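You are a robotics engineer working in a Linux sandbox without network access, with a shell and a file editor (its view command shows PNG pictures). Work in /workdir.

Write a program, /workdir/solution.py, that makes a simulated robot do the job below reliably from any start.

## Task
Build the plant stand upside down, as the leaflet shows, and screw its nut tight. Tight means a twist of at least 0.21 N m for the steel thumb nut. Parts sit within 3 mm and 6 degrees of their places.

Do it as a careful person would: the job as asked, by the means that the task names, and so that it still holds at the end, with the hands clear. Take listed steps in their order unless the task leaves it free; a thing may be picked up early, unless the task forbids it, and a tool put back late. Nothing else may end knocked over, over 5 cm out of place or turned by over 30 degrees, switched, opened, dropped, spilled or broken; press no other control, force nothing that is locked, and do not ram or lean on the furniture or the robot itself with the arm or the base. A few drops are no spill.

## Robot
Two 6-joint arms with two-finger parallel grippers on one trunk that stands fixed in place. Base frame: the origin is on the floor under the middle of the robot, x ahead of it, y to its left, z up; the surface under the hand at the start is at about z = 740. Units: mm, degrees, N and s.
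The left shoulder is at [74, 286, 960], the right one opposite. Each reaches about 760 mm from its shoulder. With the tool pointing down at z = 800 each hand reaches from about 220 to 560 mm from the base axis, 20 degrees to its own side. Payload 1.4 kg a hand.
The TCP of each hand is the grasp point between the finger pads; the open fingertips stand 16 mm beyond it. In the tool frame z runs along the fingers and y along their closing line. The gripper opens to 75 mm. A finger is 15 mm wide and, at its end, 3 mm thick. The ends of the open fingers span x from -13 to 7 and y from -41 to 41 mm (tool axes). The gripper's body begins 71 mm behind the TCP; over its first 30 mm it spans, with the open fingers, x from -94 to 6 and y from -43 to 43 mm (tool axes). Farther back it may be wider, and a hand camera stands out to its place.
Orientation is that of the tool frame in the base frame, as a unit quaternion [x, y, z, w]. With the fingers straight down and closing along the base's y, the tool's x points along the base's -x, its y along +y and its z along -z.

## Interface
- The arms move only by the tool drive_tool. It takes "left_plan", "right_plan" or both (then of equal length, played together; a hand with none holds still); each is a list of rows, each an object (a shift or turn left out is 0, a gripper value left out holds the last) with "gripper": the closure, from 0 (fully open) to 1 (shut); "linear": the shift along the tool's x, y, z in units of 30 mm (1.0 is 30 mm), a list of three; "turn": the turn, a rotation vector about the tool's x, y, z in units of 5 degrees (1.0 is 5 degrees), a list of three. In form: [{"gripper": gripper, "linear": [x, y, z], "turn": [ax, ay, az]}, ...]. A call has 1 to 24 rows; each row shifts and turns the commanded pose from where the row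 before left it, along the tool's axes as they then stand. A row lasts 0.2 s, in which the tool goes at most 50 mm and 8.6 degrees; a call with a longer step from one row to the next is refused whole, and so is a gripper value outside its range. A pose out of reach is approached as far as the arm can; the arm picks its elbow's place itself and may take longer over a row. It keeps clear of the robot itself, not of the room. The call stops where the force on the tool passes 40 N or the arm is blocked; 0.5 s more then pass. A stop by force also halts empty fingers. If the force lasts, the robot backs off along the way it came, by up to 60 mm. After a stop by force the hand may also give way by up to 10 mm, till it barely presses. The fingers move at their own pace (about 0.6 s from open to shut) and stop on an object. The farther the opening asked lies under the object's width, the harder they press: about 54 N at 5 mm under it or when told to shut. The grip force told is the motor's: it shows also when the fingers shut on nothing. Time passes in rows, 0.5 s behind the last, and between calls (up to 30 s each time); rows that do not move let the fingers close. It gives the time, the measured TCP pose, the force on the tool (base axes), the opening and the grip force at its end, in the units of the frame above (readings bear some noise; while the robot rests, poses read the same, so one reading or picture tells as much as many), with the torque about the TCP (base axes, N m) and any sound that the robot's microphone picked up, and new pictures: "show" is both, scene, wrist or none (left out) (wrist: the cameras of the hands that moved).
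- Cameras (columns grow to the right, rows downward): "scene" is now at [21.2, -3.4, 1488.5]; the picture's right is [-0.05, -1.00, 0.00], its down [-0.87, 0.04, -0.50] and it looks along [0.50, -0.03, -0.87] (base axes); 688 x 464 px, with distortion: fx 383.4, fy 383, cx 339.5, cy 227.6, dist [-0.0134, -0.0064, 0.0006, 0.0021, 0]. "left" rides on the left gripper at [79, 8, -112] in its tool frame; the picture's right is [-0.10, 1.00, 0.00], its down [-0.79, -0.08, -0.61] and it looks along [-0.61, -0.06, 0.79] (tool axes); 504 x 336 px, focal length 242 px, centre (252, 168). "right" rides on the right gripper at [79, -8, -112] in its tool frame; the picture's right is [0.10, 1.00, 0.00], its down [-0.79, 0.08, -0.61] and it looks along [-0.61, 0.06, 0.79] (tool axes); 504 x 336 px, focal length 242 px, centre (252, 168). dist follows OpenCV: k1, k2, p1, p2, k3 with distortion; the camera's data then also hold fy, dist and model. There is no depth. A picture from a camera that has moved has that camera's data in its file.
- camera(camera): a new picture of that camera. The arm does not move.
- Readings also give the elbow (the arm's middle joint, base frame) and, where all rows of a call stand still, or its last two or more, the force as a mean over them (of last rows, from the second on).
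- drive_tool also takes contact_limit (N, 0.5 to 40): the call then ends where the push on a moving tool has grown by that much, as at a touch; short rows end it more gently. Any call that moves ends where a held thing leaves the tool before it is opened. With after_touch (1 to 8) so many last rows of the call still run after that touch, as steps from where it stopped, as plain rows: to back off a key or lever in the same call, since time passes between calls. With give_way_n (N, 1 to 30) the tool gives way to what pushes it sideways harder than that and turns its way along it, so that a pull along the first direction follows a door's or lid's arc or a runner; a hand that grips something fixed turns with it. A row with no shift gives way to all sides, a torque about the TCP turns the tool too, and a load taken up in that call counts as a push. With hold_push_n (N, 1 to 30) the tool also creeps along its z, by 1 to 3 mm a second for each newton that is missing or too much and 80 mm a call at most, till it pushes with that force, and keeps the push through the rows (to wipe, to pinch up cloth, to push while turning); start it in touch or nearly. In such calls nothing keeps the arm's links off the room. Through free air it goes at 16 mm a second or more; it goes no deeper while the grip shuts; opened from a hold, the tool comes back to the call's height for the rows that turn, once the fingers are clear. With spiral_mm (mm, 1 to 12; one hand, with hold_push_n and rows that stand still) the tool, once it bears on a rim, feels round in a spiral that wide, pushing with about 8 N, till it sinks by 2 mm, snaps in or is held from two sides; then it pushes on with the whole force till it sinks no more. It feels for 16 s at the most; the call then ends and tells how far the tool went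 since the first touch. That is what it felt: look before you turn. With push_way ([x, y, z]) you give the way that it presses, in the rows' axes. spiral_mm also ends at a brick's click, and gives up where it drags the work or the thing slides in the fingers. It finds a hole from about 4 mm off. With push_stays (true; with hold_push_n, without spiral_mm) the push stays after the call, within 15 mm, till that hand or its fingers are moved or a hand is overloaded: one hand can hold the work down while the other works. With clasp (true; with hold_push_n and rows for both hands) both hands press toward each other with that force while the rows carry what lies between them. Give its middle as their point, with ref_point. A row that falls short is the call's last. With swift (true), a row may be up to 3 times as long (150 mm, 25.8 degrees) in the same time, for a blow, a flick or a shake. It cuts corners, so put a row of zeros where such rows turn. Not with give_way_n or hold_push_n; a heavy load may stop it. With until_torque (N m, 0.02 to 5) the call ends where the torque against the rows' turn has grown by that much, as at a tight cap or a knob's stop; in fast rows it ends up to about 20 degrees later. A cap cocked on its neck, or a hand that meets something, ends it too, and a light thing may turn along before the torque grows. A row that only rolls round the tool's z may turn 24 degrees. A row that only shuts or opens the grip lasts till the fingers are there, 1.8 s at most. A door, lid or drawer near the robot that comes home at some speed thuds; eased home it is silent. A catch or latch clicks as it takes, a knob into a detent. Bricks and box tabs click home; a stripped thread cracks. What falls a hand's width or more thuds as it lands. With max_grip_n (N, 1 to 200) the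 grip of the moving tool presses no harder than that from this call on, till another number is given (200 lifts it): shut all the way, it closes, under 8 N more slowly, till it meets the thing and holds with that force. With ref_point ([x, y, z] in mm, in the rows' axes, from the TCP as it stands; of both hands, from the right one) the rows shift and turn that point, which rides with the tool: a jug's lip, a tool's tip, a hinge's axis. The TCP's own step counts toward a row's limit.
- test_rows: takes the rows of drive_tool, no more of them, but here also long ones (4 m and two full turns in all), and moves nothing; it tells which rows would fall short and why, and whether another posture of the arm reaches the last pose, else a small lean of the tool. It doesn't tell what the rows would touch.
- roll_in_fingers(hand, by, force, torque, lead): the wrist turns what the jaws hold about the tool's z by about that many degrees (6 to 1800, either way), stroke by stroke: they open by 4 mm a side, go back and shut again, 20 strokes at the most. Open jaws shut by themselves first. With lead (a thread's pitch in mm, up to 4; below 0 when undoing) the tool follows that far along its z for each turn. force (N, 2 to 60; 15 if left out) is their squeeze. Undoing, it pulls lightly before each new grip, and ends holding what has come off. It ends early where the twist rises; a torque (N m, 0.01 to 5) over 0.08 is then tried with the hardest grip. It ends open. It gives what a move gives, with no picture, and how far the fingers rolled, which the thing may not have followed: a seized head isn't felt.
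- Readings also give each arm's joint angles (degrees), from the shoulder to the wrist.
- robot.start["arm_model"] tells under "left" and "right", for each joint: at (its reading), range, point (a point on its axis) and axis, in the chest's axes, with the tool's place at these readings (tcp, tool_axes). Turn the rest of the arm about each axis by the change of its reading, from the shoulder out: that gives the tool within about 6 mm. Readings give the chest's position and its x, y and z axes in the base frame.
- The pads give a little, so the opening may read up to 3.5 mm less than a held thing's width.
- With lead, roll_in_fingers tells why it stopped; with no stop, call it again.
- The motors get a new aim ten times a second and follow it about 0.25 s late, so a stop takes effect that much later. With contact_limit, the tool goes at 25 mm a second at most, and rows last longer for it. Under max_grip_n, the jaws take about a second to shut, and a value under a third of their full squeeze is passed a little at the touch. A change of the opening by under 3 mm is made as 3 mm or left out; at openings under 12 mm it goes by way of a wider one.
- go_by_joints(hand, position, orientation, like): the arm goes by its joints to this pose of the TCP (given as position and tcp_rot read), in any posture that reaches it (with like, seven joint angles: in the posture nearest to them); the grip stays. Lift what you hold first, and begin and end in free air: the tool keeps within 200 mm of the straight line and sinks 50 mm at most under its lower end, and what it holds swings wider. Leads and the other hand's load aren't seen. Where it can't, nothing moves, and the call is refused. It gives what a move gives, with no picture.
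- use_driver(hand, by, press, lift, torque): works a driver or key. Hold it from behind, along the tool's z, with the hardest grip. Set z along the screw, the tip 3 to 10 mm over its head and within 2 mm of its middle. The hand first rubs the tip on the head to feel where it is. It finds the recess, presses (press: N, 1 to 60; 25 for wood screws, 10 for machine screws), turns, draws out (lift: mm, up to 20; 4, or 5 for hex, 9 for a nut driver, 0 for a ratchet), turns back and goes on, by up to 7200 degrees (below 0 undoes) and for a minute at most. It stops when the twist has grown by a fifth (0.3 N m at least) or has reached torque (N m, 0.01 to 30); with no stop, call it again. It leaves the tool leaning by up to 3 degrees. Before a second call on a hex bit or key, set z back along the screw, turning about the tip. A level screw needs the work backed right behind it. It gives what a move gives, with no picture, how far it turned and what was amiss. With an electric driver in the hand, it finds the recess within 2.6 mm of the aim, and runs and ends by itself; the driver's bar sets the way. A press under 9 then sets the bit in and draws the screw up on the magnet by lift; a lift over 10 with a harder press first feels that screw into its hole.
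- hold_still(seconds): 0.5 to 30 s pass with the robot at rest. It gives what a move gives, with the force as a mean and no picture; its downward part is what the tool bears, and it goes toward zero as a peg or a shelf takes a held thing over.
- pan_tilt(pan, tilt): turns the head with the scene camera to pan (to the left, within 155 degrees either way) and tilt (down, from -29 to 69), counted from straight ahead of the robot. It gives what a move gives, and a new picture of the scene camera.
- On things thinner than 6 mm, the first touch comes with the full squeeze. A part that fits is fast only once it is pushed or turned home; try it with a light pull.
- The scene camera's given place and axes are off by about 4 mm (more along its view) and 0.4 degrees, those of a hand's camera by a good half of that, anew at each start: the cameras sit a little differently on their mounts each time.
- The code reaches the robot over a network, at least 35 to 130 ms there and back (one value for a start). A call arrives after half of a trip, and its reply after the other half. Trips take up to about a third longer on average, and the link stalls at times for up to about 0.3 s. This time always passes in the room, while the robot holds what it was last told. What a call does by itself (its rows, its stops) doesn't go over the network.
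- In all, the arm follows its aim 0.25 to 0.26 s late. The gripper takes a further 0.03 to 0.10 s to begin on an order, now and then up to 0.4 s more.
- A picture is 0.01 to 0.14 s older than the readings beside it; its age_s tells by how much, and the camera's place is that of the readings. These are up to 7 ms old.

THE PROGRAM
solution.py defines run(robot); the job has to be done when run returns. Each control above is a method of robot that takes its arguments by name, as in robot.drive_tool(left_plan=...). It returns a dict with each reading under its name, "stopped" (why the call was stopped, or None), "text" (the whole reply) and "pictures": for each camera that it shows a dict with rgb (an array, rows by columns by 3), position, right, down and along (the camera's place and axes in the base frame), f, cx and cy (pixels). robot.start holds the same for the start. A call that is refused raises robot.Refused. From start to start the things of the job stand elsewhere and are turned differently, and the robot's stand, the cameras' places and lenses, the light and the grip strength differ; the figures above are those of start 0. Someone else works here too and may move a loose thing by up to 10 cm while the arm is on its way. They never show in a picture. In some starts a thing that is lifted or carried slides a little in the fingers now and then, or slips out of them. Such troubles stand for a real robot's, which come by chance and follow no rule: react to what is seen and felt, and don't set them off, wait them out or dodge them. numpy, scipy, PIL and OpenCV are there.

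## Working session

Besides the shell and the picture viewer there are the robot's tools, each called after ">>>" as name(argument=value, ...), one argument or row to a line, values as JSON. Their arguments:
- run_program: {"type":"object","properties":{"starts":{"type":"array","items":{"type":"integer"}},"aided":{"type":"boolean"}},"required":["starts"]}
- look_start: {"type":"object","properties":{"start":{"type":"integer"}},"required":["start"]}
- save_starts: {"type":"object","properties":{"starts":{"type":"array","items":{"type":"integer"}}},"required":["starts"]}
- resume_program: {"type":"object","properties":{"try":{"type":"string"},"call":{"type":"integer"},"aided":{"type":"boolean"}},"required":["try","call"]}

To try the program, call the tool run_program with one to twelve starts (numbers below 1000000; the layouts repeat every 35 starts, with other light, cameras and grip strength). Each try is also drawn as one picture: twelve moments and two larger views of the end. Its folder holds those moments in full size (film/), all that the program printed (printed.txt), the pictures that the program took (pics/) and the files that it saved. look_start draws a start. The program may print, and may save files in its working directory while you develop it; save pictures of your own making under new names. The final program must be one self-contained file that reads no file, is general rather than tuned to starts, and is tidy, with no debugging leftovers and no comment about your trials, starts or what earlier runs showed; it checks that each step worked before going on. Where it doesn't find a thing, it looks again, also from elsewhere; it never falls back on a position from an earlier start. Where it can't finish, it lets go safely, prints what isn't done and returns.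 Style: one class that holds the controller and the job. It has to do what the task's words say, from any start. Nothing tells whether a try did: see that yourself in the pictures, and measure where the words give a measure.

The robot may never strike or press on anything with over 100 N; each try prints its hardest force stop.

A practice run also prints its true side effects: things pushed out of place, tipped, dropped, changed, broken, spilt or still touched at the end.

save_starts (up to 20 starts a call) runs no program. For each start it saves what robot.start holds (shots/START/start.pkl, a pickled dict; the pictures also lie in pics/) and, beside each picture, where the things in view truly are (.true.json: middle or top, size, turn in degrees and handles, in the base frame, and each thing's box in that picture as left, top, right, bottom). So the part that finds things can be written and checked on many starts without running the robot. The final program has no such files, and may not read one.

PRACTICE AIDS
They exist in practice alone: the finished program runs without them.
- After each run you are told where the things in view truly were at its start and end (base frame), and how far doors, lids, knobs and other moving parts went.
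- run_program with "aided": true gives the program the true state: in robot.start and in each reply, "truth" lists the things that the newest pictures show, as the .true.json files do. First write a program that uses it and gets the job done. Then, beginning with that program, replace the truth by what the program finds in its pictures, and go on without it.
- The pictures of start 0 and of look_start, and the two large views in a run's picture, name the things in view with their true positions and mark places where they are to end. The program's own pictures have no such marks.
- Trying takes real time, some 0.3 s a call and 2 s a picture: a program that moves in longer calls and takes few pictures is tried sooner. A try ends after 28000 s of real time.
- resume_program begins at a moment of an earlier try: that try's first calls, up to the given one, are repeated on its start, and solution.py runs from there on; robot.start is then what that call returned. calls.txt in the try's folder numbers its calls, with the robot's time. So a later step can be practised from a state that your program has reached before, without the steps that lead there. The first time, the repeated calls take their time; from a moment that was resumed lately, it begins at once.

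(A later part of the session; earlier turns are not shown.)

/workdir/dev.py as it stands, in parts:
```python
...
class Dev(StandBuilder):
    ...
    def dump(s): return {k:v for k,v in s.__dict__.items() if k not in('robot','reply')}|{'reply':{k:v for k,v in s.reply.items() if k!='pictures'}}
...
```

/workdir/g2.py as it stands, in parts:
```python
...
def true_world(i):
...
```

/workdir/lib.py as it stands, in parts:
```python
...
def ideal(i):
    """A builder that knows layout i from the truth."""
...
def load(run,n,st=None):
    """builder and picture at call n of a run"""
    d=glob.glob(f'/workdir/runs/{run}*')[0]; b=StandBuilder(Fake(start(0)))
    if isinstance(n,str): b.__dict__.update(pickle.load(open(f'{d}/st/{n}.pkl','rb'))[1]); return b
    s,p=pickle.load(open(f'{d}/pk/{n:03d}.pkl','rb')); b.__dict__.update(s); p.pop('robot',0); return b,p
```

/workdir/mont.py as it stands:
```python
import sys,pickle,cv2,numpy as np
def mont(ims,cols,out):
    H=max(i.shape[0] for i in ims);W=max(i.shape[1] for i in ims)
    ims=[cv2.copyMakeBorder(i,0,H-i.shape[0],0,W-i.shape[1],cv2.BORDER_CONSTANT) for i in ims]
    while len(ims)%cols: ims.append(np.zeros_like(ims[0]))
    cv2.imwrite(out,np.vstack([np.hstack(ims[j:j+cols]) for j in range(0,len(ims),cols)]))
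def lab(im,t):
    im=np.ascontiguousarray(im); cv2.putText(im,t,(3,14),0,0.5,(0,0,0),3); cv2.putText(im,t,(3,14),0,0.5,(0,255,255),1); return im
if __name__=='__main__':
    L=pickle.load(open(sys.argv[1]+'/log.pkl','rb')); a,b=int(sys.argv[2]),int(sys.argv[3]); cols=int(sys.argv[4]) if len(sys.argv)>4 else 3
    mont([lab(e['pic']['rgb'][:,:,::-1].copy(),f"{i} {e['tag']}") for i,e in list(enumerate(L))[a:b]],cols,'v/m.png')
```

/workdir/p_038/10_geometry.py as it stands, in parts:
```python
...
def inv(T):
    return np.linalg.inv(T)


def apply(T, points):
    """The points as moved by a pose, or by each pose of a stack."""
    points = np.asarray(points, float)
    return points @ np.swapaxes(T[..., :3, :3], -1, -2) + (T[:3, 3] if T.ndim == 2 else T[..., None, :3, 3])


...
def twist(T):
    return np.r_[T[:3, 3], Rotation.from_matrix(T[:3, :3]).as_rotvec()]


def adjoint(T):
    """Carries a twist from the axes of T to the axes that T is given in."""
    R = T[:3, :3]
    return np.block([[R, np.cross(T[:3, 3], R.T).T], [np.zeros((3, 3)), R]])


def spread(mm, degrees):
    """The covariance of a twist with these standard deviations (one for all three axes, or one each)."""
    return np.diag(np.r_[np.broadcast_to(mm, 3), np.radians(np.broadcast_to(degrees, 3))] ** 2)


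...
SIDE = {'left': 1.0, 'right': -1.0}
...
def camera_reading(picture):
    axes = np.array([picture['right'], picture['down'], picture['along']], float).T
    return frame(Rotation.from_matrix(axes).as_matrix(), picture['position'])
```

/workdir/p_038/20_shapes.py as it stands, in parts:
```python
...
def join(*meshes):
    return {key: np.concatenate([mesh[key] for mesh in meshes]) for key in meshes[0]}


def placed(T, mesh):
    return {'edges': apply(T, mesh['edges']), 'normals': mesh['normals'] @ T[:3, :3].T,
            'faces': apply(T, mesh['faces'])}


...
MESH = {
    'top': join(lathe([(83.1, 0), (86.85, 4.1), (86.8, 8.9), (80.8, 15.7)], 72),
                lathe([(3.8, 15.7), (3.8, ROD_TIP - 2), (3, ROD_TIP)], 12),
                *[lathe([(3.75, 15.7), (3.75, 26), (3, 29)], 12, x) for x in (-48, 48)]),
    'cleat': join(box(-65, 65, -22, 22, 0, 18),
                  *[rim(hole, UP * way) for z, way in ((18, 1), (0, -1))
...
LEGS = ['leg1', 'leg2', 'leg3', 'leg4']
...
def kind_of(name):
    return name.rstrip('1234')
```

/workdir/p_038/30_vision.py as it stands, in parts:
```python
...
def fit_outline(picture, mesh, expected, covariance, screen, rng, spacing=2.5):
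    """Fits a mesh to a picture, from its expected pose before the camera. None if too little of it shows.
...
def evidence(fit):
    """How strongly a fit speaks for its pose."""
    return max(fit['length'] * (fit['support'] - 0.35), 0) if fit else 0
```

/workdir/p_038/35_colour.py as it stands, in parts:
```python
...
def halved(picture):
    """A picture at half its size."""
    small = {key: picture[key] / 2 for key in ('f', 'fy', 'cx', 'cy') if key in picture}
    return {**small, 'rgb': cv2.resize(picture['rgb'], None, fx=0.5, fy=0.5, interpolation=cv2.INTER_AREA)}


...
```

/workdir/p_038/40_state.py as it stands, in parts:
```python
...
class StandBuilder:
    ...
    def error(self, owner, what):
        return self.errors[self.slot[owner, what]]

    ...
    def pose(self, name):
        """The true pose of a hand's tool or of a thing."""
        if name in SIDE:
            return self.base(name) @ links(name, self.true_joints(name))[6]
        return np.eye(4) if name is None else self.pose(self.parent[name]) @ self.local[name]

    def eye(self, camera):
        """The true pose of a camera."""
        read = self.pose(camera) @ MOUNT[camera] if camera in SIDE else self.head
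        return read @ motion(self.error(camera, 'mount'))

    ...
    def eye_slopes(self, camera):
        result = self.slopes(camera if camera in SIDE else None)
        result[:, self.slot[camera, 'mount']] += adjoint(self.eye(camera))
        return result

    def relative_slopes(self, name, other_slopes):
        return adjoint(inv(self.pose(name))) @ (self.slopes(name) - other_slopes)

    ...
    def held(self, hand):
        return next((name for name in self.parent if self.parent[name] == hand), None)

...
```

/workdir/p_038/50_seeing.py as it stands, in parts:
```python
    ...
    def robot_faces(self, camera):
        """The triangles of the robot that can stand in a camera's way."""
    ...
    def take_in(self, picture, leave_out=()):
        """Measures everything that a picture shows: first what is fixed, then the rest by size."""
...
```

```bash
cd /workdir; cat p/50_seeing.py
```

```text
    # ------------------------------------------------------------ seeing

    def snap(self, camera):
        return self.note(camera, self.robot.camera(camera=camera)['pictures'][camera])

    def note(self, camera, picture):
        """Takes over the readings that come with a picture."""
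        if camera in SIDE:
            self.joints[camera] = joints_for(camera, camera_reading(picture) @ inv(MOUNT[camera]))
        else:
            self.head = camera_reading(picture)
        return {**picture, 'camera': camera}

    def robot_faces(self, camera):
        """The triangles of the robot that can stand in a camera's way."""
        faces = [faces_of([BEAM])]
        for hand in SIDE:
            opening = self.opening(hand) - 2.5 * bool(self.held(hand))
            faces.append(apply(self.pose(hand), fingers_mesh(opening, FINGER_BULK)['faces']))
            faces.append(faces_of(moved_solids(self.pose(hand), [PALM]) if hand == camera else self.arm_solids(hand)))
        return np.concatenate(faces)

    def screen(self, picture, leave_out):
        """The triangles of everything but some things, in a camera's axes."""
        if 'robot' not in picture:
            picture['robot'] = apply(inv(self.eye(picture['camera'])), self.robot_faces(picture['camera']))
        view = inv(self.eye(picture['camera']))
        return np.concatenate([picture['robot']] + [apply(view @ self.pose(other), MESH[kind_of(other)]['faces'])
                                                    for other in self.local if other not in [*leave_out, 'board']])

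    def free_view(self, picture, things):
        """A mask of the pixels that neither the robot nor these things cover."""
        solids = [BEAM] + self.solids(things)
        for hand in SIDE:
            solids += moved_solids(self.pose(hand), [PALM, *finger_solids(self.opening(hand))])
            solids += self.arm_solids(hand) * (hand != picture['camera'])
        return 1 - cv2.dilate(cover(picture, moved_solids(inv(self.eye(picture['camera'])), solids)), np.ones((3, 3)))

    def fit(self, picture, name, leeway=0):
        """Fits a thing's outline near where it is expected."""
        slopes = self.relative_slopes(name, self.eye_slopes(picture['camera']))
        return fit_outline(picture, MESH[kind_of(name)], inv(self.eye(picture['camera'])) @ self.pose(name),
                           slopes @ (self.covariance + leeway) @ slopes.T, self.screen(picture, [name]), self.rng,
                           6 if name == 'board' else 2.5)

    def mishap(self, name):
        """How far a part may have slid or been pushed without notice."""
        parent = self.parent[name]
        if parent in SIDE:
            return self.leeway(name, (3, 0.3, 3.5), (0.8, 7, 0.8), self.pose(parent))
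        if parent == 'board':
            return self.leeway(name, (5, 5, 0.2), (0.3, 0.3, 5))
        if name in self.unsettled:
            return self.leeway(name, (0.5, 0.5, 4), (2, 2, 1.5))
        if name in self.fitted:
            return self.leeway(name, (0.2, 0.2, 4), (0.6, 0.6, 1)) + self.leeway('top', (3, 3, 0), (0, 0, 3))
        return self.leeway(name, (1.5, 1.5, 4), (1.5, 1.5, 2))

    def slides(self, name):
        """Other poses on its parent that a held part, one let go over its seat, or a holder may have slid to."""
        local = self.local[name]
        if name in HOLDERS and name in self.missed:
            x, y, yaw = grid(*[np.arange(-100, 101, 20)] * 2, [-24, -12, 0, 12, 24])
            return list(shift(x, y) @ local @ rz(yaw))
        if self.parent[name] in SIDE:
            downward = unit(-self.pose(self.parent[name])[2, :3] * [1, 0, 1])
            return [shift(*mm * downward) @ shift(z=8) @ ry(angle) @ shift(z=-8) @ local
                    for mm, angle in zip(*grid([0, 6, 12, 18, 24], [0, -12, 12]))]
        if name in self.unsettled:
            above = (inv(self.unsettled[name]) @ local)[2, 3]
            heights = np.arange(0, above + 6, 5)
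            if name not in LEGS:
                return list(local @ shift(z=heights - above))
            return [self.unsettled[name] @ shift(z=z) @ LEG_SAG @ ry(sag) for z in heights for sag in (0, 4, 9) if 3 * sag <= z]
        return []

    def slid(self, picture, name, expected):
        """Tries the ways in which a part may have slid. If one fits clearly better, the part is taken to sit so."""
        before, support = self.local[name], expected['support'] if expected and expected['length'] > 12 else 0
        best = (evidence(expected) + 4, before)
        for local in self.slides(name) if support < 0.8 else []:
            self.local[name] = local
            fit = self.fit(picture, name, self.mishap(name))
            if evidence(fit) > best[0] and fit['support'] - 6 / fit['length'] > max(0.52, support + 0.06):
                best = (evidence(fit), inv(self.pose(self.parent[name])) @ self.eye(picture['camera']) @ fit['pose'])
        self.local[name] = best[1]
        if best[1] is not before:
            self.covariance += self.mishap(name)
        return best[1] is not before

    def measure(self, picture, name):
        """Takes in what a picture shows of a thing, or notes that it is not where it should show."""
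        fit = self.fit(picture, name)
        if self.slid(picture, name, fit):
            fit = self.fit(picture, name)
        if fit is None or fit['length'] < 12:
            return
        if name != 'board' and fit['length'] > 40 and (fit['support'] < 0.55 or fit['surprise'] > 25):
            wider = self.fit(picture, name, self.mishap(name))
            if wider and wider['support'] > max(0.52, fit['support'] + (0.1 if fit['surprise'] < 25 else -0.02)):
                self.covariance += self.mishap(name)
                fit = wider
        if fit['support'] > 0.42 and fit['surprise'] < 40:
            self.fuse(self.relative_slopes(name, self.eye_slopes(picture['camera'])), fit['information'], fit['vector'])
            self.seen.add(name)
            self.missed.discard(name)
        elif fit['length'] > 30:
            self.missed.add(name)

    def measure_fingers(self, picture):
        """The open fingers show how the hand's camera sits on its mount."""
        hand = picture['camera']
        mount = MOUNT[hand] @ motion(self.error(hand, 'mount'))
        slopes = np.zeros((6, len(self.errors)))
        slopes[:, self.slot[hand, 'mount']] = -adjoint(mount)
        fit = fit_outline(picture, fingers_mesh(self.opening(hand), FINGER), inv(mount),
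                          slopes @ self.covariance @ slopes.T, apply(inv(mount), faces_of([PALM])), self.rng)
        if fit and fit['support'] > 0.55:
            self.fuse(slopes, fit['information'] / 6, fit['vector'] / 6)
            self.finger_looks[hand] += 1

    def orient(self, picture):
        """Finds roughly how a camera looks at the board while that is too unsure to fit things one by one."""
        camera = picture['camera']
        slopes = self.relative_slopes('board', self.eye_slopes(camera))
        covariance = slopes @ self.covariance @ slopes.T
        if np.degrees(np.sqrt(np.trace(covariance[3:, 3:]))) < 1.0:
            return True
        view = inv(self.eye(camera))
        fit = fit_outline(halved(picture), self.whole('board'), view @ self.pose('board'), covariance,
                          apply(view, self.robot_faces(camera)), self.rng, 3)
        if fit is None or fit['length'] < 80 or fit['support'] < 0.45:
            return False
        self.fuse(slopes, fit['information'] / 40, fit['vector'] / 40)
        return True

    def take_in(self, picture, leave_out=()):
        """Measures everything that a picture shows: first what is fixed, then the rest by size."""
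        camera = picture['camera']
        self.seen = set()
        if camera in SIDE:
            if self.finger_looks[camera] < 3 and self.opening(camera) > 70 and not self.held(camera):
                self.measure_fingers(picture)
            if not self.orient(picture):
                return picture
        for name in ['board', *HOLDERS, *PARTS]:
            if name in self.local and name not in leave_out:
                self.measure(picture, name)
        return picture

    def look(self, camera, leave_out=()):
        return self.take_in(self.snap(camera), leave_out)

    def find_board(self, picture):
        """Finds the green board in a picture of the scene camera, by sliding its shape over a top view."""
        cell = 8
        x, y = np.meshgrid(np.arange(-500, 1100, cell), np.arange(-1100, 1100, cell), indexing='ij')
        points = apply(inv(self.eye('scene')), np.stack([x, y, np.full(x.shape, BOARD_HEIGHT)], -1))
        pixels = project(picture, points)
        shown = in_picture(picture, pixels) & (points[..., 2] > 100)
        shown &= sample(self.free_view(picture, []), pixels * shown[..., None]) > 0
        red = sample(colour_features(picture['rgb'])[..., 0], pixels * shown[..., None])
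        green = np.float32(ramp(red - np.median(red[shown]), -0.05, -0.15) - 0.3) * shown
        u, v = np.meshgrid(*[np.arange(-60, 61) * cell] * 2, indexing='ij')
        best = (0, None)
        for yaw in np.arange(-90, 90, 1.5):
            beyond = (np.abs(apply(rz(-yaw), np.stack([u, v, 0 * u], -1))[..., :2]) - [160, 400]).max(-1)
            score = cv2.matchTemplate(green, np.float32((beyond < 0) * 2.0 - (beyond < 35)), cv2.TM_CCORR)
            i, j = np.unravel_index(score.argmax(), score.shape)
            if score[i, j] > best[0]:
                best = (score[i, j], shift(x[i + 60, j + 60], y[i + 60, j + 60], BOARD_HEIGHT) @ rz(yaw))
        if best[0] < 500:
            return False
        self.parent, self.local, self.seen, self.missed = {}, {}, set(), set()
        self.put('board', None, best[1], turned(inv(best[1]), spread((8, 14, 1.5), (0.1, 0.1, 1.2))))
        for name, local in HOLDERS.items():
            self.put(name, 'board', local, spread((2, 2, 0.2), (0.1, 0.1, 0.4)))
        for leg in LEGS:
            self.put(leg, 'rack', IN_RACK[leg], spread((0.8, 0.4, 0.5), (0.4, 0.8, 0.5)))
        self.orient(picture)
        self.take_in(picture)
        return 'board' in self.seen

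    def balance(self, picture):
        """The board's colour in a picture, against which the other colours are judged."""
        x, y = grid(np.arange(-150, 151, 12), np.arange(-390, 391, 12))
        points = apply(inv(self.eye(picture['camera'])) @ self.pose('board'), np.c_[x, y, 0 * x])
        points = points[(points[:, 2] > 20) & in_picture(picture, project(picture, points))]
        points = points[~hidden(points, self.screen(picture, []))]
        if len(points) > 40 or picture['camera'] not in self.board_colour:
            colours = sample(colour_features(picture['rgb']), project(picture, points))
            greenest = colours[np.argsort(colours[:, 0])[:len(colours) * 2 // 3]]
            self.board_colour[picture['camera']] = np.median(greenest, 0) if len(greenest) else np.zeros(3)
        return self.board_colour[picture['camera']]

    def free_slots(self, name):
        """The poses in the leg holder into which a leg may have dropped back."""
        others = np.array([self.pose(leg)[:3, 3] for leg in LEGS if leg != name and leg in self.local] + [np.zeros(3)])
        return [slot for slot in IN_RACK.values() if np.linalg.norm(others - (self.pose('rack') @ slot)[:3, 3], axis=1).min() > 20]

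    def candidates(self, picture, name):
        """Resting poses on the board whose silhouettes cover patches of a part's colour, with how well they do."""
        kind, camera = kind_of(name), picture['camera']
        eye = inv(self.pose('board')) @ self.eye(camera)
        free = self.free_view(picture, set(self.local) - {*self.riders(name), 'board', 'rack' * (kind == 'leg'), *self.missed})
        scale = picture['f'] / (1.15 * eye[2, 3])
        tint = np.float32(tint_map(kind, picture, self.balance(picture), scale) * free)
        picture, tint, free = padded(picture, 80), np.pad(tint, 80), np.pad(free, 80)
        size = scale * {'top': 170, 'cleat': 50, 'pillar': 45, 'leg': 30, 'plate': 55, 'nut': 26}[kind]
        patches = cv2.GaussianBlur(tint, (0, 0), size / 4)
        rows, columns = np.nonzero((patches == cv2.dilate(patches, np.ones((int(size), int(size))))) & (patches > 0.25))

        def ground(pixel, height):
            direction = eye[:3, :3] @ ray(picture, pixel)
            return eye[:3, 3] + direction * (height - eye[2, 3]) / min(direction[2], -0.01)

        spots = [np.array([u, v], float) for _, u, v in sorted(zip(-patches[rows, columns], columns, rows))]
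        places = np.array([ground(spot, MIDDLE[kind][2]) for spot in spots]).reshape(-1, 3)
        on_table = (distance(places, BACKDROP) > 0) & (np.abs(places[:, :2] - [45, 0]) < [275, 650]).all(1)
        spots = np.array(spots)[on_table][:12 if kind == 'nut' else 5]
        found = []
        for spot in spots:
            for rest, period in RESTS[kind]:
                middle = apply(rest, MIDDLE[kind])
                if kind == 'leg' and middle[2] > 10 and (np.abs(ground(spot, middle[2])[:2]) > [155, 395]).any():
                    continue  # Beside the board, shadows look like a leg on its edge.
                tries = []
                for yaw in np.arange(0, max(period, 1), 12):
                    local = shift(*ground(spot, middle[2])[:2]) @ rz(yaw) @ shift(*-middle[:2]) @ rest
                    mask = cover(picture, moved_solids(inv(eye) @ local, SOLIDS[kind]))
                    score, offset = overlap(mask, tint, free, int(size * 0.7) + 2)
                    tries.append((score, shift(*(ground(spot + offset, middle[2]) - ground(spot, middle[2]))[:2]) @ local))
                found += sorted(tries, key=lambda item: -item[0])[:2]
        found = [item for item in found if item[0] > 0.2 and distance(apply(item[1], SKIN[kind]), BACKDROP).min() > -20]
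        found = [(score, way) for score, flat in sorted(found, key=lambda item: -item[0])[:8]
                 for way in supported(kind, flat, eye[:3, 3])]
        found = [item for item in found if item[0] > found[0][0] - 0.25]
        likely = [(self.local[name], 2, 1.5)] if self.parent.get(name) == 'board' else []
        if kind == 'leg':
            likely += [(self.local['rack'] @ shift(z=lift) @ slot, 4, 3) for slot in self.free_slots(name) for lift in (0, 12)]
        for way in likely:
            mask = cover(picture, moved_solids(inv(eye) @ way[0], SOLIDS[kind]))
            found.append((max(overlap(mask, tint, free, 6)[0], 0.1), way))
        return found

    def spun(self, picture, mesh, spins, local, screen):
        """A part with a round silhouette, turned about its own axis so that its pins or slots lie on edges."""
        view = inv(self.eye(picture['camera'])) @ self.pose('board')

        def score(spin):
            line = outline(picture, mesh, view @ local @ rz(spin), screen)
            if not len(line['weight']):
                return 0
            offsets, strengths, _ = edges_near(picture, line, 2, 2)
            return line['weight'] @ ((sharpness(strengths) * np.exp(-offsets ** 2 / 2)).max(1) - 0.35)

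        return local @ rz(max(spins, key=score))

    def find(self, picture, name, earlier=None):
        """Searches a whole picture for a loose part. If it shows, the part's place starts anew from there.

        If the part was found in an earlier picture, the pose has to suit both.
        """
        kind = kind_of(name)
        riders = self.riders(name)
        picture['view'] = inv(self.eye(picture['camera'])) @ self.pose('board')
        picture['screen'] = self.screen(picture, [*riders, *self.missed])
        mesh = self.whole(name)
        period = 360 if set(riders[1:]) & set(LEGS) else SPIN.get(kind, 0)
        expected = apply(self.local[name], MIDDLE[kind]) if self.parent.get(name) == 'board' else np.full(3, np.inf)

        def refit(shown, local, covariance):
            fit = fit_outline(shown, mesh, shown['view'] @ local, covariance, shown['screen'], self.rng)
            if fit is None or fit['length'] < 12:
                return 0, local, covariance
            narrowed = inv(inv(covariance) + fit['information']) + spread(0.5, 0.5)
            return fit['support'] - 2 / fit['length'], inv(shown['view']) @ fit['pose'], narrowed

        least = 0.6 if kind == 'cleat' and picture['camera'] in SIDE else 0.35  # The cleat has the table's colour.
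        found = []
        for region, (local, height, lean) in self.candidates(picture, name):
            height, lean = (6, max(lean, 5)) if earlier else (height, lean)
            covariance = turned(inv(level(local)) @ local, spread((7 if kind == 'cleat' else 4, 4, height), (lean, lean, 7)))
            support, local, narrowed = refit(picture, local, covariance)
            if support and period:
                local = self.spun(picture, mesh, np.arange(0, period, 4), local, picture['screen'])
                covariance = covariance + spread(0, (0, 0, 4))
                support, local, narrowed = refit(picture, local, covariance)
            if support > 0.35 and earlier:
                before, local, covariance = refit(earlier, local, 2 * narrowed)
                support, local, _ = refit(picture, local, covariance)
                support = (2 * min(support, before) + max(support, before)) / 3
            if support > least:
                score = region + 1.5 * support - 0.3 * (tilt(local) > 50 and kind in ('cleat', 'plate', 'nut'))
                middle = apply(local, MIDDLE[kind])
                away = np.linalg.norm(middle - expected)
                score += 0.25 * (away < 25) - bool(earlier and away > 60)
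                doubt = 0.2 * sum(np.linalg.norm(middle - place) < 25 for place in self.false_leads)
                found += [(score - doubt, local, turned(inv(local), covariance))] * bool(score > 1.05)
        if not found:
            return False
        self.put(name, 'board', *max(found, key=lambda item: item[0])[1:])
        for other in riders:
            self.measure(picture, other)
        return bool(self.seen & set(riders))
```

```bash
cd /workdir; export OMP_NUM_THREADS=1 OPENBLAS_NUM_THREADS=1; python ov.py 039_start265 3 0.55 5 7 9 20 22 26; grep "^   " runs/039_start265/log.txt | head; cat p/40_state.py
```

```text
# ---------------------------------------------------------------- the robot at work

# What the readings may be off by: the joints' errors in degrees, and those of the bases and mounts as twists.
ARM_ERRORS = {
    'offset': np.diag(np.square([1, 1.5, 1.5, 3, 3, 3])),
    'sag': np.diag(np.square([0, 0.3, 0.4, 0.7, 0.7, 0])),
    'play': np.diag(np.square([0.03, 0, 0, 0, 0.05, 0.05])),
    'wander': np.diag(np.square([0.07, 0.05, 0.07, 0.12, 0.12, 0.12])),
    'drift': np.diag(np.square([0.05, 0.05, 0.08, 0.25, 0.25, 0.3])),
    'base': spread(8, 0.8),
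    'mount': spread((1.5, 1.5, 3), 0.25),
}
FADING = {'wander': 40, 'drift': 200}  # the joints' travel, in degrees, over which these errors change
BOARD_HEIGHT = 752.0


class StandBuilder:
    """Knows where the hands and the parts are, moves the arms, and builds the stand."""

    def __init__(self, robot):
        self.robot = robot
        self.reply = robot.start
        self.rng = np.random.default_rng(0)
        priors = {(hand, error): prior for hand in SIDE for error, prior in ARM_ERRORS.items()}
        priors['scene', 'mount'] = spread((3, 3, 6), 0.4)
        priors.update({name: np.zeros((6, 6)) for name in ['board', *HOLDERS, *PARTS]})
        self.slot = {key: slice(6 * i, 6 * i + 6) for i, key in enumerate(priors)}
        self.errors = np.zeros(6 * len(priors))
        self.covariance = np.zeros((len(self.errors), len(self.errors)))
        for key, prior in priors.items():
            self.covariance[self.slot[key], self.slot[key]] = prior
        self.parent, self.local = {}, {}
        self.seen, self.missed = set(), set()
        self.false_leads = []
        self.board_colour = {}
        self.head = camera_reading(robot.start['pictures']['scene'])
        self.aim = {hand: tool_reading(self.reply, hand) for hand in SIDE}
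        self.joints = {hand: joints_for(hand, self.aim[hand]) for hand in SIDE}
        self.wanted = dict(self.joints)
        self.slack = {hand: np.zeros(6) for hand in SIDE}
        self.way = {hand: np.zeros(6) for hand in SIDE}
        self.trim = {hand: np.zeros(6) for hand in SIDE}
        self.closure = {hand: 0.0 for hand in SIDE}
        self.width = {hand: 0.0 for hand in SIDE}
        self.finger_looks = {hand: 0 for hand in SIDE}
        self.failed = {hand: [] for hand in SIDE}
        self.fitted = []
        self.unsettled = {}  # The seats of parts that are on the stand, but not yet seen to be home.

    # ------------------------------------------------------------ where things are

    def error(self, owner, what):
        return self.errors[self.slot[owner, what]]

    def base(self, hand):
        """Carries the arm's frames from where its joints put them to where they truly are."""
        return shoulder(hand) @ motion(self.error(hand, 'base')) @ inv(shoulder(hand))

    def joint_error(self, hand, q):
        steady = sum(self.error(hand, what) for what in ['offset', *FADING])
        return steady + (JOINT_SAG + self.error(hand, 'sag')) * levers(hand, q)

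    def true_joints(self, hand):
        q = self.joints[hand]
        return q + self.joint_error(hand, q) - (JOINT_PLAY + self.error(hand, 'play')) * self.slack[hand]

    def joints_to(self, hand, T):
        """The joint readings at which the tool truly stands at T."""
        q = joints_for(hand, inv(self.base(hand)) @ T)
        return q - self.joint_error(hand, q - self.joint_error(hand, q))

    def pose(self, name):
        """The true pose of a hand's tool or of a thing."""
        if name in SIDE:
            return self.base(name) @ links(name, self.true_joints(name))[6]
        return np.eye(4) if name is None else self.pose(self.parent[name]) @ self.local[name]

    def eye(self, camera):
        """The true pose of a camera."""
        read = self.pose(camera) @ MOUNT[camera] if camera in SIDE else self.head
        return read @ motion(self.error(camera, 'mount'))

    def slopes(self, name):
        """How the filter's unknowns move a hand or a thing, as a twist in base axes."""
        result = np.zeros((6, len(self.errors)))
        if name in SIDE:
            joint = adjoint(self.base(name)) @ screws(name, self.true_joints(name))
            for what, part in (('offset', joint), ('wander', joint), ('drift', joint), ('play', -joint * self.slack[name]),
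                               ('sag', joint * levers(name, self.joints[name])), ('base', adjoint(shoulder(name)))):
                result[:, self.slot[name, what]] = part
        elif name is not None:
            result = self.slopes(self.parent[name])
            result[:, self.slot[name]] += adjoint(self.pose(name))
        return result

    def eye_slopes(self, camera):
        result = self.slopes(camera if camera in SIDE else None)
        result[:, self.slot[camera, 'mount']] += adjoint(self.eye(camera))
        return result

    def relative_slopes(self, name, other_slopes):
        return adjoint(inv(self.pose(name))) @ (self.slopes(name) - other_slopes)

    def fuse(self, slopes, information, vector):
        """Takes in a measurement of the twist slopes @ unknowns."""
        shared = self.covariance @ slopes.T
        gain = shared @ inv(np.eye(6) + information @ slopes @ shared)
        step = gain @ vector
        self.covariance -= gain @ information @ shared.T
        self.covariance = (self.covariance + self.covariance.T) / 2
        for name in self.local:
            self.local[name] = self.local[name] @ motion(step[self.slot[name]])
            step[self.slot[name]] = 0
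        self.errors += step

    def put(self, name, parent, local, covariance):
        """Starts anew with a thing at a pose on its parent. The covariance is along the parent's axes."""
        self.parent[name], self.local[name] = parent, local
        at = self.slot[name]
        self.covariance[at, :] = self.covariance[:, at] = 0
        self.covariance[at, at] = turned(local, covariance)
        self.missed.discard(name)

    def attach(self, name, parent):
        """Lets a thing ride with another parent from where it is now."""
        change = np.eye(len(self.errors))
        change[self.slot[name]] = self.relative_slopes(name, self.slopes(parent))
        self.covariance = change @ self.covariance @ change.T
        self.local[name] = inv(self.pose(parent)) @ self.pose(name)
        self.parent[name] = parent

    def leeway(self, name, mm, degrees, about=None):
        """What the covariance grows by if a thing moves this much, in the axes of a pose (upright at itself)."""
        T = self.pose(name)
        carry = adjoint(inv(T) @ (shift(*T[:3, 3]) if about is None else about))
        result = np.zeros_like(self.covariance)
        result[self.slot[name], self.slot[name]] = carry @ spread(mm, degrees) @ carry.T
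        return result

    def loosen(self, name, mm, degrees, about=None):
        self.covariance += self.leeway(name, mm, degrees, about)

    def constrain(self, name, other, wanted, mm, degrees):
        """Takes in that a thing or a tool stands at a pose on another, within a spread along its own axes."""
        information = inv(spread(mm, degrees))
        miss = twist(inv(self.pose(name)) @ self.pose(other) @ wanted)
        self.fuse(self.relative_slopes(name, self.slopes(other)), information, information @ miss)

    def riders(self, carrier):
        """A hand or a thing, followed by all that rides on it."""
        return [carrier] + [rider for name in self.parent if self.parent[name] == carrier for rider in self.riders(name)]

    def held(self, hand):
        return next((name for name in self.parent if self.parent[name] == hand), None)

    def free_hands(self):
        return [hand for hand in SIDE if not self.held(hand)]

    def opening(self, hand):
        return self.reply[hand + '_finger_gap']

    def solids(self, names):
        return [solid for name in names for solid in moved_solids(self.pose(name), SOLIDS[kind_of(name)])]

    def whole(self, name):
        """One mesh of a thing and all that rides on it, in its axes."""
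        return join(MESH[kind_of(name)], *[placed(self.local[rider], self.whole(rider))
                                           for rider in self.parent if self.parent[rider] == name])

    def arm_solids(self, hand, q=None):
        """An arm with its hand, without the fingers: as it stands, or at other joint readings."""
        true = self.true_joints(hand) if q is None else q + self.joint_error(hand, q)
        frames = self.base(hand) @ np.array(links(hand, true))
        solids = [moved_solids(frames[i], [solid])[0] for i, solid in enumerate(ARM_SOLIDS)]
        return solids + moved_solids(frames[6], [PALM, MOTOR, STALK, lens_solid(hand)])

    def load(self, hand):
        """The weight of what a hand carries, and where its middle is in the tool's axes."""
        names = self.riders(hand)[1:]
        if not names:
            return 0.0, np.zeros(3)
        weights = [WEIGHT[kind_of(name)] for name in names]
        middles = [apply(inv(self.pose(hand)) @ self.pose(name), MIDDLE[kind_of(name)]) for name in names]
        return sum(weights), np.average(middles, 0, weights)
```

View /workdir/v/m.png

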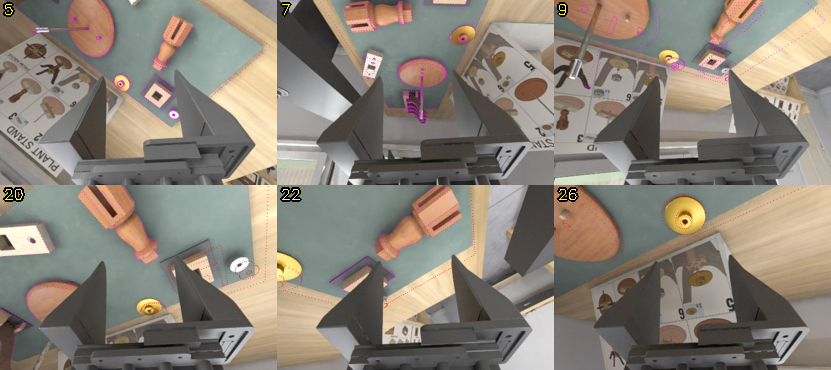

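```bash
cd /workdir; export OMP_NUM_THREADS=1 OPENBLAS_NUM_THREADS=1; python ov.py 039_start265 2 0.8 5 7 9 20; cat p/30_vision.py | sed -n 75,170p; grep -n "def doubt" -A8 p/60_moving.py
```

```text
    along = line['across'][:, ::-1] * [-1, 1]
    colours = 0
    for aside in (-1, 0, 1):
        at = np.float32((line['pixels'] + aside * along)[:, None] + offsets[:, None] * line['across'][:, None])
        colours += cv2.remap(picture['smooth'], at, None, cv2.INTER_CUBIC, borderMode=cv2.BORDER_REPLICATE) / 3
    change = colours[:, 2:] - colours[:, :-2]
    size = np.linalg.norm(change, axis=2)
    peaks = size[:, 1:-1] * (size[:, 1:-1] >= size[:, :-2]) * (size[:, 1:-1] > size[:, 2:])
    row, best = np.arange(len(size))[:, None], np.argsort(-peaks, 1)[:, :count]
    before, at_peak, after = size[row, best], size[row, best + 1], size[row, best + 2]
    finer = np.clip(0.25 * (before - after) / np.minimum(before - 2 * at_peak + after, -1e-6), -0.25, 0.25)
    return offsets[best + 2] + finer, peaks[row, best], np.tanh(change[row, best + 1].sum(2) / 30)


def sharpness(strength):
    return strength ** 2 / (strength ** 2 + 64)


def coarse_step(picture, line, mean, covariance, rng, count=500):
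    """The twist, within its spread, that lays the most of an outline on edges. Found by sampling."""
    slopes, weight = line['slopes'], line['weight']
    root = np.linalg.cholesky(covariance + 1e-14 * np.eye(6))
    power, axes = np.linalg.eigh((slopes @ root).T * weight @ (slopes @ root) / weight.sum())
    basis, scale = root @ axes[:, power > 0.05], np.sqrt(power[power > 0.05])
    width = np.sqrt(power.sum())
    reach = int(min(3 * width + 2 + np.abs(slopes @ mean).mean(), 26))
    offset, strength, _ = edges_near(picture, line, reach, 6)
    steps = np.arange(-reach - 8, reach + 8.01, 0.5, dtype=np.float32)
    effect, start = np.float32(slopes @ basis).T, np.float32(slopes @ mean - steps[0])
    tries = rng.normal(size=(4 * count, len(scale)))
    tries[0] = 0
    for blur in np.geomspace(np.clip(width / 3, 0.9, 3.5), 0.9, 6):
        table = (sharpness(strength)[..., None] * np.exp(-(steps - offset[..., None]) ** 2 / (2 * blur ** 2))).max(1)
        cells = np.clip(((np.float32(tries) @ effect + start) * 2 + 0.5).astype(np.int32), 0, len(steps) - 1)
        score = 0.3 * table[np.arange(len(table)), cells] @ weight - 0.5 * (tries ** 2).sum(1)
        best = tries[np.argsort(-score)[:30]]
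        jitter = rng.normal(size=(count, len(scale))) * np.minimum(blur / scale / np.sqrt(len(scale)), 0.6)
        tries = np.r_[best, best[rng.integers(30, size=count)] + jitter]
    return mean + basis @ best[0]


def fit_outline(picture, mesh, expected, covariance, screen, rng, spacing=2.5):
    """Fits a mesh to a picture, from its expected pose before the camera. None if too little of it shows.

    Gives the pose, what the picture alone tells about the twist to it (as information matrix and vector),
    the share of the outline that lies on edges, and the outline's length in points.
    """
    T, prior = expected, inv(covariance + 1e-14 * np.eye(6))
    for stage in range(4):
        line = outline(picture, mesh, T, screen, spacing)
        slopes, weight, back = line['slopes'], line['weight'], twist(inv(T) @ expected)
        if weight.sum() < 6:
            return None
        width = np.sqrt(weight @ ((slopes @ covariance) * slopes).sum(1) / weight.sum())
        if stage < 2 and width * 0.25 ** stage > 0.9:
            T = T @ motion(coarse_step(picture, line, np.zeros(6), covariance * 0.0625 ** stage, rng))
            continue
        offsets, strengths, signs = edges_near(picture, line, 3, 3)
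        rows, step = np.arange(len(weight)), np.zeros(10)
        design = np.c_[slopes, line['across'], line['border'], np.zeros(len(rows))]
        for tolerance in (1.1, 0.9, 0.7, 0.6, 0.6):
            miss = offsets - (design @ step)[:, None]
            liking = np.minimum(strengths, 40) * (strengths > 4) * np.exp(-miss ** 2 / (2 * tolerance ** 2))
            pick = liking.argmax(1)
            trust = weight * liking[rows, pick] / (liking.sum(1) + 6)
            trust *= 4 / (1 + trust.sum() / 200)
            design[:, 9] = signs[rows, pick]
            # The last four unknowns take up errors that the whole outline shares: shift, swelling and glare.
            matrix = design.T * trust @ design + np.diag(np.r_[np.zeros(6), 70, 70, 60, 40])
            vector = design.T * trust @ offsets[rows, pick]
            step = np.linalg.solve(matrix + np.pad(prior, (0, 4)), vector + np.pad(prior @ back, (0, 4)))
        T = T @ motion(step[:6])
        if np.abs(slopes @ step[:6]).max() < 0.8:
            break
    shared = matrix[:6, 6:] @ inv(matrix[6:, 6:])
    information = matrix[:6, :6] - shared @ matrix[6:, :6]
    on_edge = (sharpness(strengths) * np.exp(-(offsets - (design @ step)[:, None]) ** 2 / 1.3)).max(1)
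    return {'pose': T, 'information': information, 'vector': vector[:6] - shared @ vector[6:] - information @ back,
            'support': weight @ on_edge / weight.sum(), 'length': weight.sum(),
            'surprise': (step[:6] - back) @ prior @ (step[:6] - back)}


def evidence(fit):
    """How strongly a fit speaks for its pose."""
    return max(fit['length'] * (fit['support'] - 0.35), 0) if fit else 0


142:    def doubt(self, hand):
143-        """How unsure the tool's place over the board is, in mm."""
144-        slopes = self.relative_slopes(hand, self.slopes('board'))[:3]
145-        return np.sqrt(np.trace(slopes @ self.covariance @ slopes.T))
146-
147-    def route(self, hand, goal, count, margin):
148-        """Joint readings from here to a goal, between which the arm and its load keep clear. None if none.
149-
150-        The way leads over poses above its ends and so many random ones.
```

View /workdir/v/m.png

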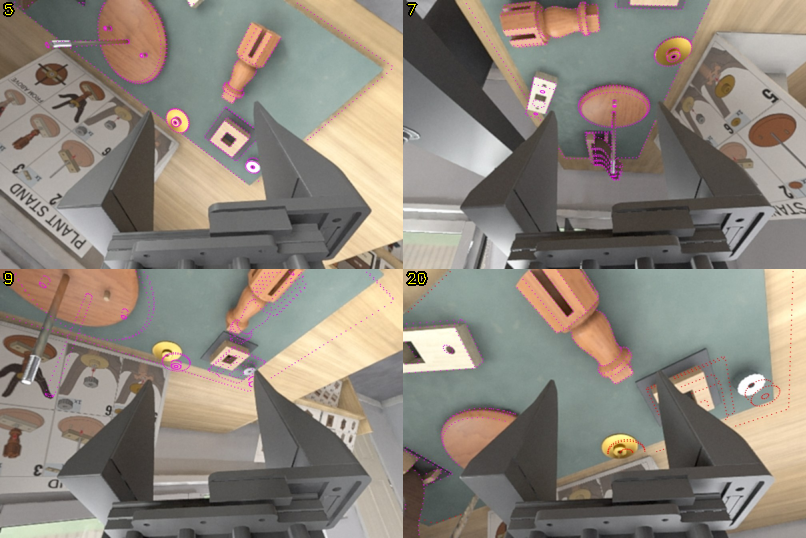

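```bash
cd /workdir; export OMP_NUM_THREADS=1 OPENBLAS_NUM_THREADS=1; cat > y1.py <<'EOF'
from lib import *
import sys
run='039_start265'
W=ideal(20)
good,_=load(run,18)   # objects as the right arm + scene saw them
def tw(T): return twist(T)*[1,1,1,57.3,57.3,57.3]
print('board vs truth',tw(inv(W.pose('board'))@good.pose('board')))
for n in ('top','cleat','plate','nut','socket','rack'): print(n,(inv(W.pose('board'))@W.pose(n))[:3,3],good.local[n][:3,3])
names=['top','cleat','plate','nut','socket','rack']+LEGS
mesh=join(MESH['board'],*[placed(inv(W.pose('board'))@W.pose(n),MESH[kind_of(n)]) for n in names])
for n in (5,7,9,20,22,26,30,32,43,52,54,62):
    try: b,p=load(run,n)
    except Exception as e: print(n,e); continue
    cam=p['camera']
    view=inv(b.eye(cam)); T0=view@b.pose('board'); scr=apply(view,b.robot_faces(cam))
    best=None
    for k in range(6):
        cov=adjoint(inv(T0))@spread(10,2.5)@adjoint(inv(T0)).T
        f=fit_outline(halved(p),mesh,T0,cov,scr,b.rng,3)
        if not f: continue
        cov=adjoint(inv(f['pose']))@spread(3,.6)@adjoint(inv(f['pose'])).T
        f=fit_outline(p,mesh,f['pose'],cov,scr,b.rng,2.5)
        if f and (best is None or evidence(f)>evidence(best)): best=f
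    true_eye=W.pose('board')@inv(best['pose'])
    read=camera_reading(p)
    sl=b.relative_slopes('board',b.eye_slopes(cam)); C=adjoint(T0)@sl@b.covariance@sl.T@adjoint(T0).T
    miss=twist(best['pose']@inv(T0))
    print(n,cam,f"sup {best['support']:.2f}/{best['length']:.0f}",'q',b.joints[cam].round(0),'\n   raw err',tw(inv(read)@true_eye).round(1),'prior miss',(miss*[1,1,1,57.3,57.3,57.3]).round(1),'sd',(np.sqrt(np.diag(C))*[1,1,1,57.3,57.3,57.3]).round(1))
    b.take_in(p); T1=inv(b.eye(cam))@b.pose('board'); print('   post miss',tw(best['pose']@inv(T1)).round(1),'offset',b.error(cam,'offset').round(1),'base',(b.error(cam,'base')*[1,1,1,57.3,57.3,57.3]).round(1))
EOF
python y1.py
```

```text
board vs truth [-0.27 -2.07  0.55 -0.02  0.05 -0.14]
top [39.99 -0.7   0.5 ] [40.21 -0.04 -0.86]
cleat [-130.14   50.28    0.  ] [-129.92   49.62   -0.28]
plate [136.   170.65   0.  ] [135.91 170.49  -0.19]
nut [103.41 366.25  -0.5 ] [100.64 364.13   0.16]
socket [ 80. 290.   0.] [ 81.52 291.23  -0.29]
rack [  -1. -254.    0.] [  -1.69 -254.22    0.08]
5 left sup 0.76/716 q [ -1.  -1. 103.  70.  66.  33.] 
   raw err [-9.5 13.  11.2  6.   5.2 -2.5] prior miss [ 15.8 -13.1  -9.   -6.   -4.6   2.2] sd [12.  10.4 14.   3.4  3.7  3.1]
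   post miss [13.3 -8.5  8.6 -1.  -1.9  0.1] offset [ 0.1  2.   1.2  1.4 -1.6  1.2] base [ 5.7  3.8 -2.2 -0.   0.6  0.1]
7 left sup 0.72/855 q [  2.  13.  90.  70.  65. -83.] 
   raw err [-1.5 -7.6  4.4 -0.4 -1.7 -8.4] prior miss [ -3.9 -18.4   9.   -0.8   0.2   2. ] sd [1.8 2.  1.6 0.4 0.4 0.5]
   post miss [ -4.2 -18.1   8.4  -1.3   0.5   2.6] offset [-0.3  1.2  1.8  1.7 -2.   1.1] base [ 8.4  3.8 -5.4  0.3  0.2 -0.1]
9 left sup 0.79/624 q [ 52.   7.  97.  66. 118.  85.] 
   raw err [ 6.5  3.8 32.1  2.3  5.2  6.6] prior miss [  1.5 -20.8 -11.    0.4  -2.   -2.8] sd [2.8 3.5 2.8 0.7 0.5 0.9]
   post miss [  1.6 -20.7 -10.9   0.4  -2.   -2.8] offset [-0.3  1.2  1.9  1.8 -2.   1. ] base [ 8.8  3.7 -5.5  0.3  0.1 -0.1]
20 left sup 0.74/722 q [ 22.  19. 109.  46.  91.  -3.] 
   raw err [12.4  9.1  4.3  7.6  0.  -2.8] prior miss [-11.  -26.2   7.2  -2.9  -0.8   0. ] sd [2.1 2.3 2.1 0.6 0.4 0.4]
   post miss [-11.  -20.8  10.   -2.5  -0.   -0.5] offset [-0.2  2.2  0.4  2.9 -1.6  1.5] base [ 7.7  2.4 -8.8 -0.  -0.3 -0. ]
22 left sup 0.85/349 q [ 29.  28.  98.  68. 107.  98.] 
   raw err [-12.   13.4  21.3   1.1   6.5   5.1] prior miss [  5.3 -25.1   3.4   0.3  -1.7  -2.4] sd [1.9 1.6 1.7 0.4 0.4 0.5]
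   post miss [  5.7 -21.6   0.9  -0.3  -1.7  -1.9] offset [-0.4  2.   0.7  3.6 -0.5  0.8] base [ 10.6  -3.3 -10.2  -1.1  -0.8   0.3]
26 left sup 0.73/443 q [19. 35. 85. 32. 87. -7.] 
   raw err [16.  -0.8  5.9  8.  -0.4 -3.4] prior miss [-13.5 -19.8   3.4  -2.4   0.9   0. ] sd [1.7 1.2 1.2 0.4 0.4 0.4]
   post miss [-12.  -17.2   5.4  -3.2   1.6  -0.5] offset [-0.9  1.7  0.6  4.2 -0.4  0.6] base [ 11.5  -6.2 -11.7  -1.1  -0.5   0.5]
30 left sup 0.81/414 q [13. 37. 84. 43. 89. 90.] 
   raw err [-11.3   4.6  23.4   0.9   8.1   3.2] prior miss [ 13.7 -13.    8.9   0.3  -1.7  -1.4] sd [1.5 1.3 1.5 0.4 0.4 0.4]
   post miss [12.8 -9.3  7.  -0.2 -1.6 -0.9] offset [-0.7  1.6  1.   4.9 -0.6  0.4] base [ 14.6  -6.1 -14.3  -0.9  -1.1   0.5]
32 left sup 0.71/571 q [ 40.  31. 111.   7. 137.  63.] 
   raw err [ 12.6 -11.3  28.    4.3   1.7   7.1] prior miss [  0.7 -10.3 -12.7  -1.8   0.2  -1.8] sd [2.1 1.3 1.6 0.4 0.3 0.6]
   post miss [  0.8 -11.7 -11.3  -2.2  -0.2  -1.1] offset [-0.6  2.2  0.6  5.4 -0.6  0.2] base [ 14.8  -6.3 -16.6  -1.   -1.7   0.6]
43 left sup 0.73/572 q [ 61.  21. 106.  43.  79. -69.] 
   raw err [ -6.7 -26.4 -14.7   1.6  -3.9  -7.9] prior miss [ 0.9 -3.9 12.8 -0.3  1.1  1.9] sd [1.1 0.7 0.9 0.3 0.3 0.3]
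   post miss [-1.7 -5.2 12.2 -0.   1.4  1.4] offset [-0.8  0.2  0.7  6.7 -1.1 -0. ] base [ 20.6  -6.6 -22.1  -0.4  -1.3   0.7]
52 left sup 0.74/586 q [59. 28. 94. 49. 90.  4.] 
   raw err [29.   0.1 -2.8  8.1  0.7 -2.3] prior miss [-7.4 -8.1 11.2 -1.7  0.5  0.8] sd [1.1 0.8 1.  0.3 0.3 0.3]
   post miss [-6.8 -7.9 11.8 -1.7  0.5  0.8] offset [-1.1  0.3  1.   6.5 -1.2 -0.5] base [ 20.7  -8.5 -20.1  -0.4  -1.1   0.8]
54 left sup 0.86/458 q [  47.   28.  101.   54.   60. -101.] 
   raw err [-17.2 -16.3 -13.8  -2.3  -1.2  -8.3] prior miss [ 2.  -9.5 10.4  0.1  0.7  2. ] sd [1.3 0.7 0.9 0.3 0.3 0.4]
   post miss [ 3.  -8.9  9.6  0.2  0.8  2.3] offset [-1.1  0.2  1.   6.6 -1.2 -0.5] base [ 21.   -8.6 -20.4  -0.4  -1.1   0.8]
62 left sup 0.69/854 q [ 36.  13. 129.  24.  51. -77.] 
   raw err [ -8.5 -13.2 -15.8   0.3   0.   -9. ] prior miss [ -0.9 -11.5  10.4  -0.5   0.5   2.5] sd [1.5 0.7 0.9 0.3 0.2 0.4]
   post miss [  0.6 -10.6   9.8  -0.1   0.5   2.5] offset [-1.   0.4  0.6  7.  -1.1 -0.5] base [ 21.3  -8.8 -21.4  -0.4  -1.2   0.9]
```

```bash
cd /workdir; export OMP_NUM_THREADS=1 OPENBLAS_NUM_THREADS=1
grep -n "FADING" -B6 -A8 p/60_moving.py; cat > y2.py <<'EOF'
"""true camera poses for the first hand pictures of stored runs -> cal_truth.pkl"""
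from lib import *
import re
out={}
runs=sorted(d for d in os.listdir('runs') if d[:3] in('033','034','035','036','037','039') and os.path.exists(f'runs/{d}/pk'))
part=int(sys.argv[1])
for run in runs[part::2]:
    i=int(run.split('start')[1])%35; W=ideal(i)
    from g2 import true_world
    TW=true_world(i)
    names=[n for n in ['top','cleat','plate','nut'] if n in TW and not(n=='nut' and i in(22,10))]+['socket','rack']+LEGS
    mesh=join(MESH['board'],*[placed(inv(W.pose('board'))@W.pose(n),MESH[kind_of(n)]) for n in names])
    ks=sorted(int(f[:-4]) for f in os.listdir(f'runs/{run}/pk')); count={'left':0,'right':0}
    for n in ks[:16]:
        b,p=load(run,n); cam=p['camera']
        if cam not in SIDE or count[cam]>=4 or b.held(cam): continue
        count[cam]+=1
        view=inv(b.eye(cam)); T0=view@b.pose('board'); scr=apply(view,b.robot_faces(cam)); best=None; hp=halved(p)
        for k in range(4):
            cov=adjoint(inv(T0))@spread(10,3 if count[cam]==1 else 2.0)@adjoint(inv(T0)).T
            f=fit_outline(hp,mesh,T0,cov,scr,b.rng,3)
            if not f: continue
            cov=adjoint(inv(f['pose']))@spread(4,.8)@adjoint(inv(f['pose'])).T
            f=fit_outline(p,mesh,f['pose'],cov,scr,b.rng,2.5)
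            if f and (best is None or evidence(f)>evidence(best)): best=f
        if best: out[run,n]=dict(cam=cam,k=count[cam],pose=best['pose'],support=best['support'],length=best['length'])
pickle.dump(out,open(f'cal_truth{part}.pkl','wb')); print(len(out))
EOF
(time python y2.py 0) 2>&1 | tail -4 & (python y2.py 1) 2>&1 | tail -3; wait
```

```text
63-    def read(self, hand, travel):
64-        """Follows the play in an arm's joints, and lets its unexplained errors wander, as it has moved."""
65-        q = joints_for(hand, tool_reading(self.reply, hand))
66-        moved = q - self.joints[hand]
67-        self.slack[hand] = np.where(travel > 1.5, self.way[hand], np.clip(self.slack[hand] + moved / 0.13, -1, 1))
68-        self.joints[hand] = q
69:        for what, degrees in FADING.items():
70-            keep, at = np.exp(-(1.6 + np.linalg.norm(travel)) / degrees), self.slot[hand, what]
71-            self.errors[at] *= keep
72-            self.covariance[at, :] *= keep
73-            self.covariance[:, at] *= keep
74-            self.covariance[at, at] += (1 - keep ** 2) * ARM_ERRORS[what]
75-
76-    def goal(self, hand):
77-        """Where the tool was last meant to be."""

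real	0m0.673s
user	0m0.614s
sys	0m0.048s
  File "<string>", line 954, in <genexpr>
  File "<string>", line 947, in error
KeyError: ('left', 'drift')
```

```bash
cd /workdir; export OMP_NUM_THREADS=1 OPENBLAS_NUM_THREADS=1; python - <<'EOF'
import pickle,glob
for r in ('033','034','035','036','037','039'):
    d=sorted(glob.glob(f'runs/{r}*'))[0]; f=sorted(glob.glob(d+'/pk/*'))
    print(d,len(f), ('left','drift') in pickle.load(open(f[1],'rb'))[0]['slot'] if f else None)
EOF
```

```text
runs/033_start101 149 False
runs/034_start137 61 True
runs/035_start100 129 True
runs/036_start210 102 True
runs/037_start223 192 True
runs/039_start257 125 True
```

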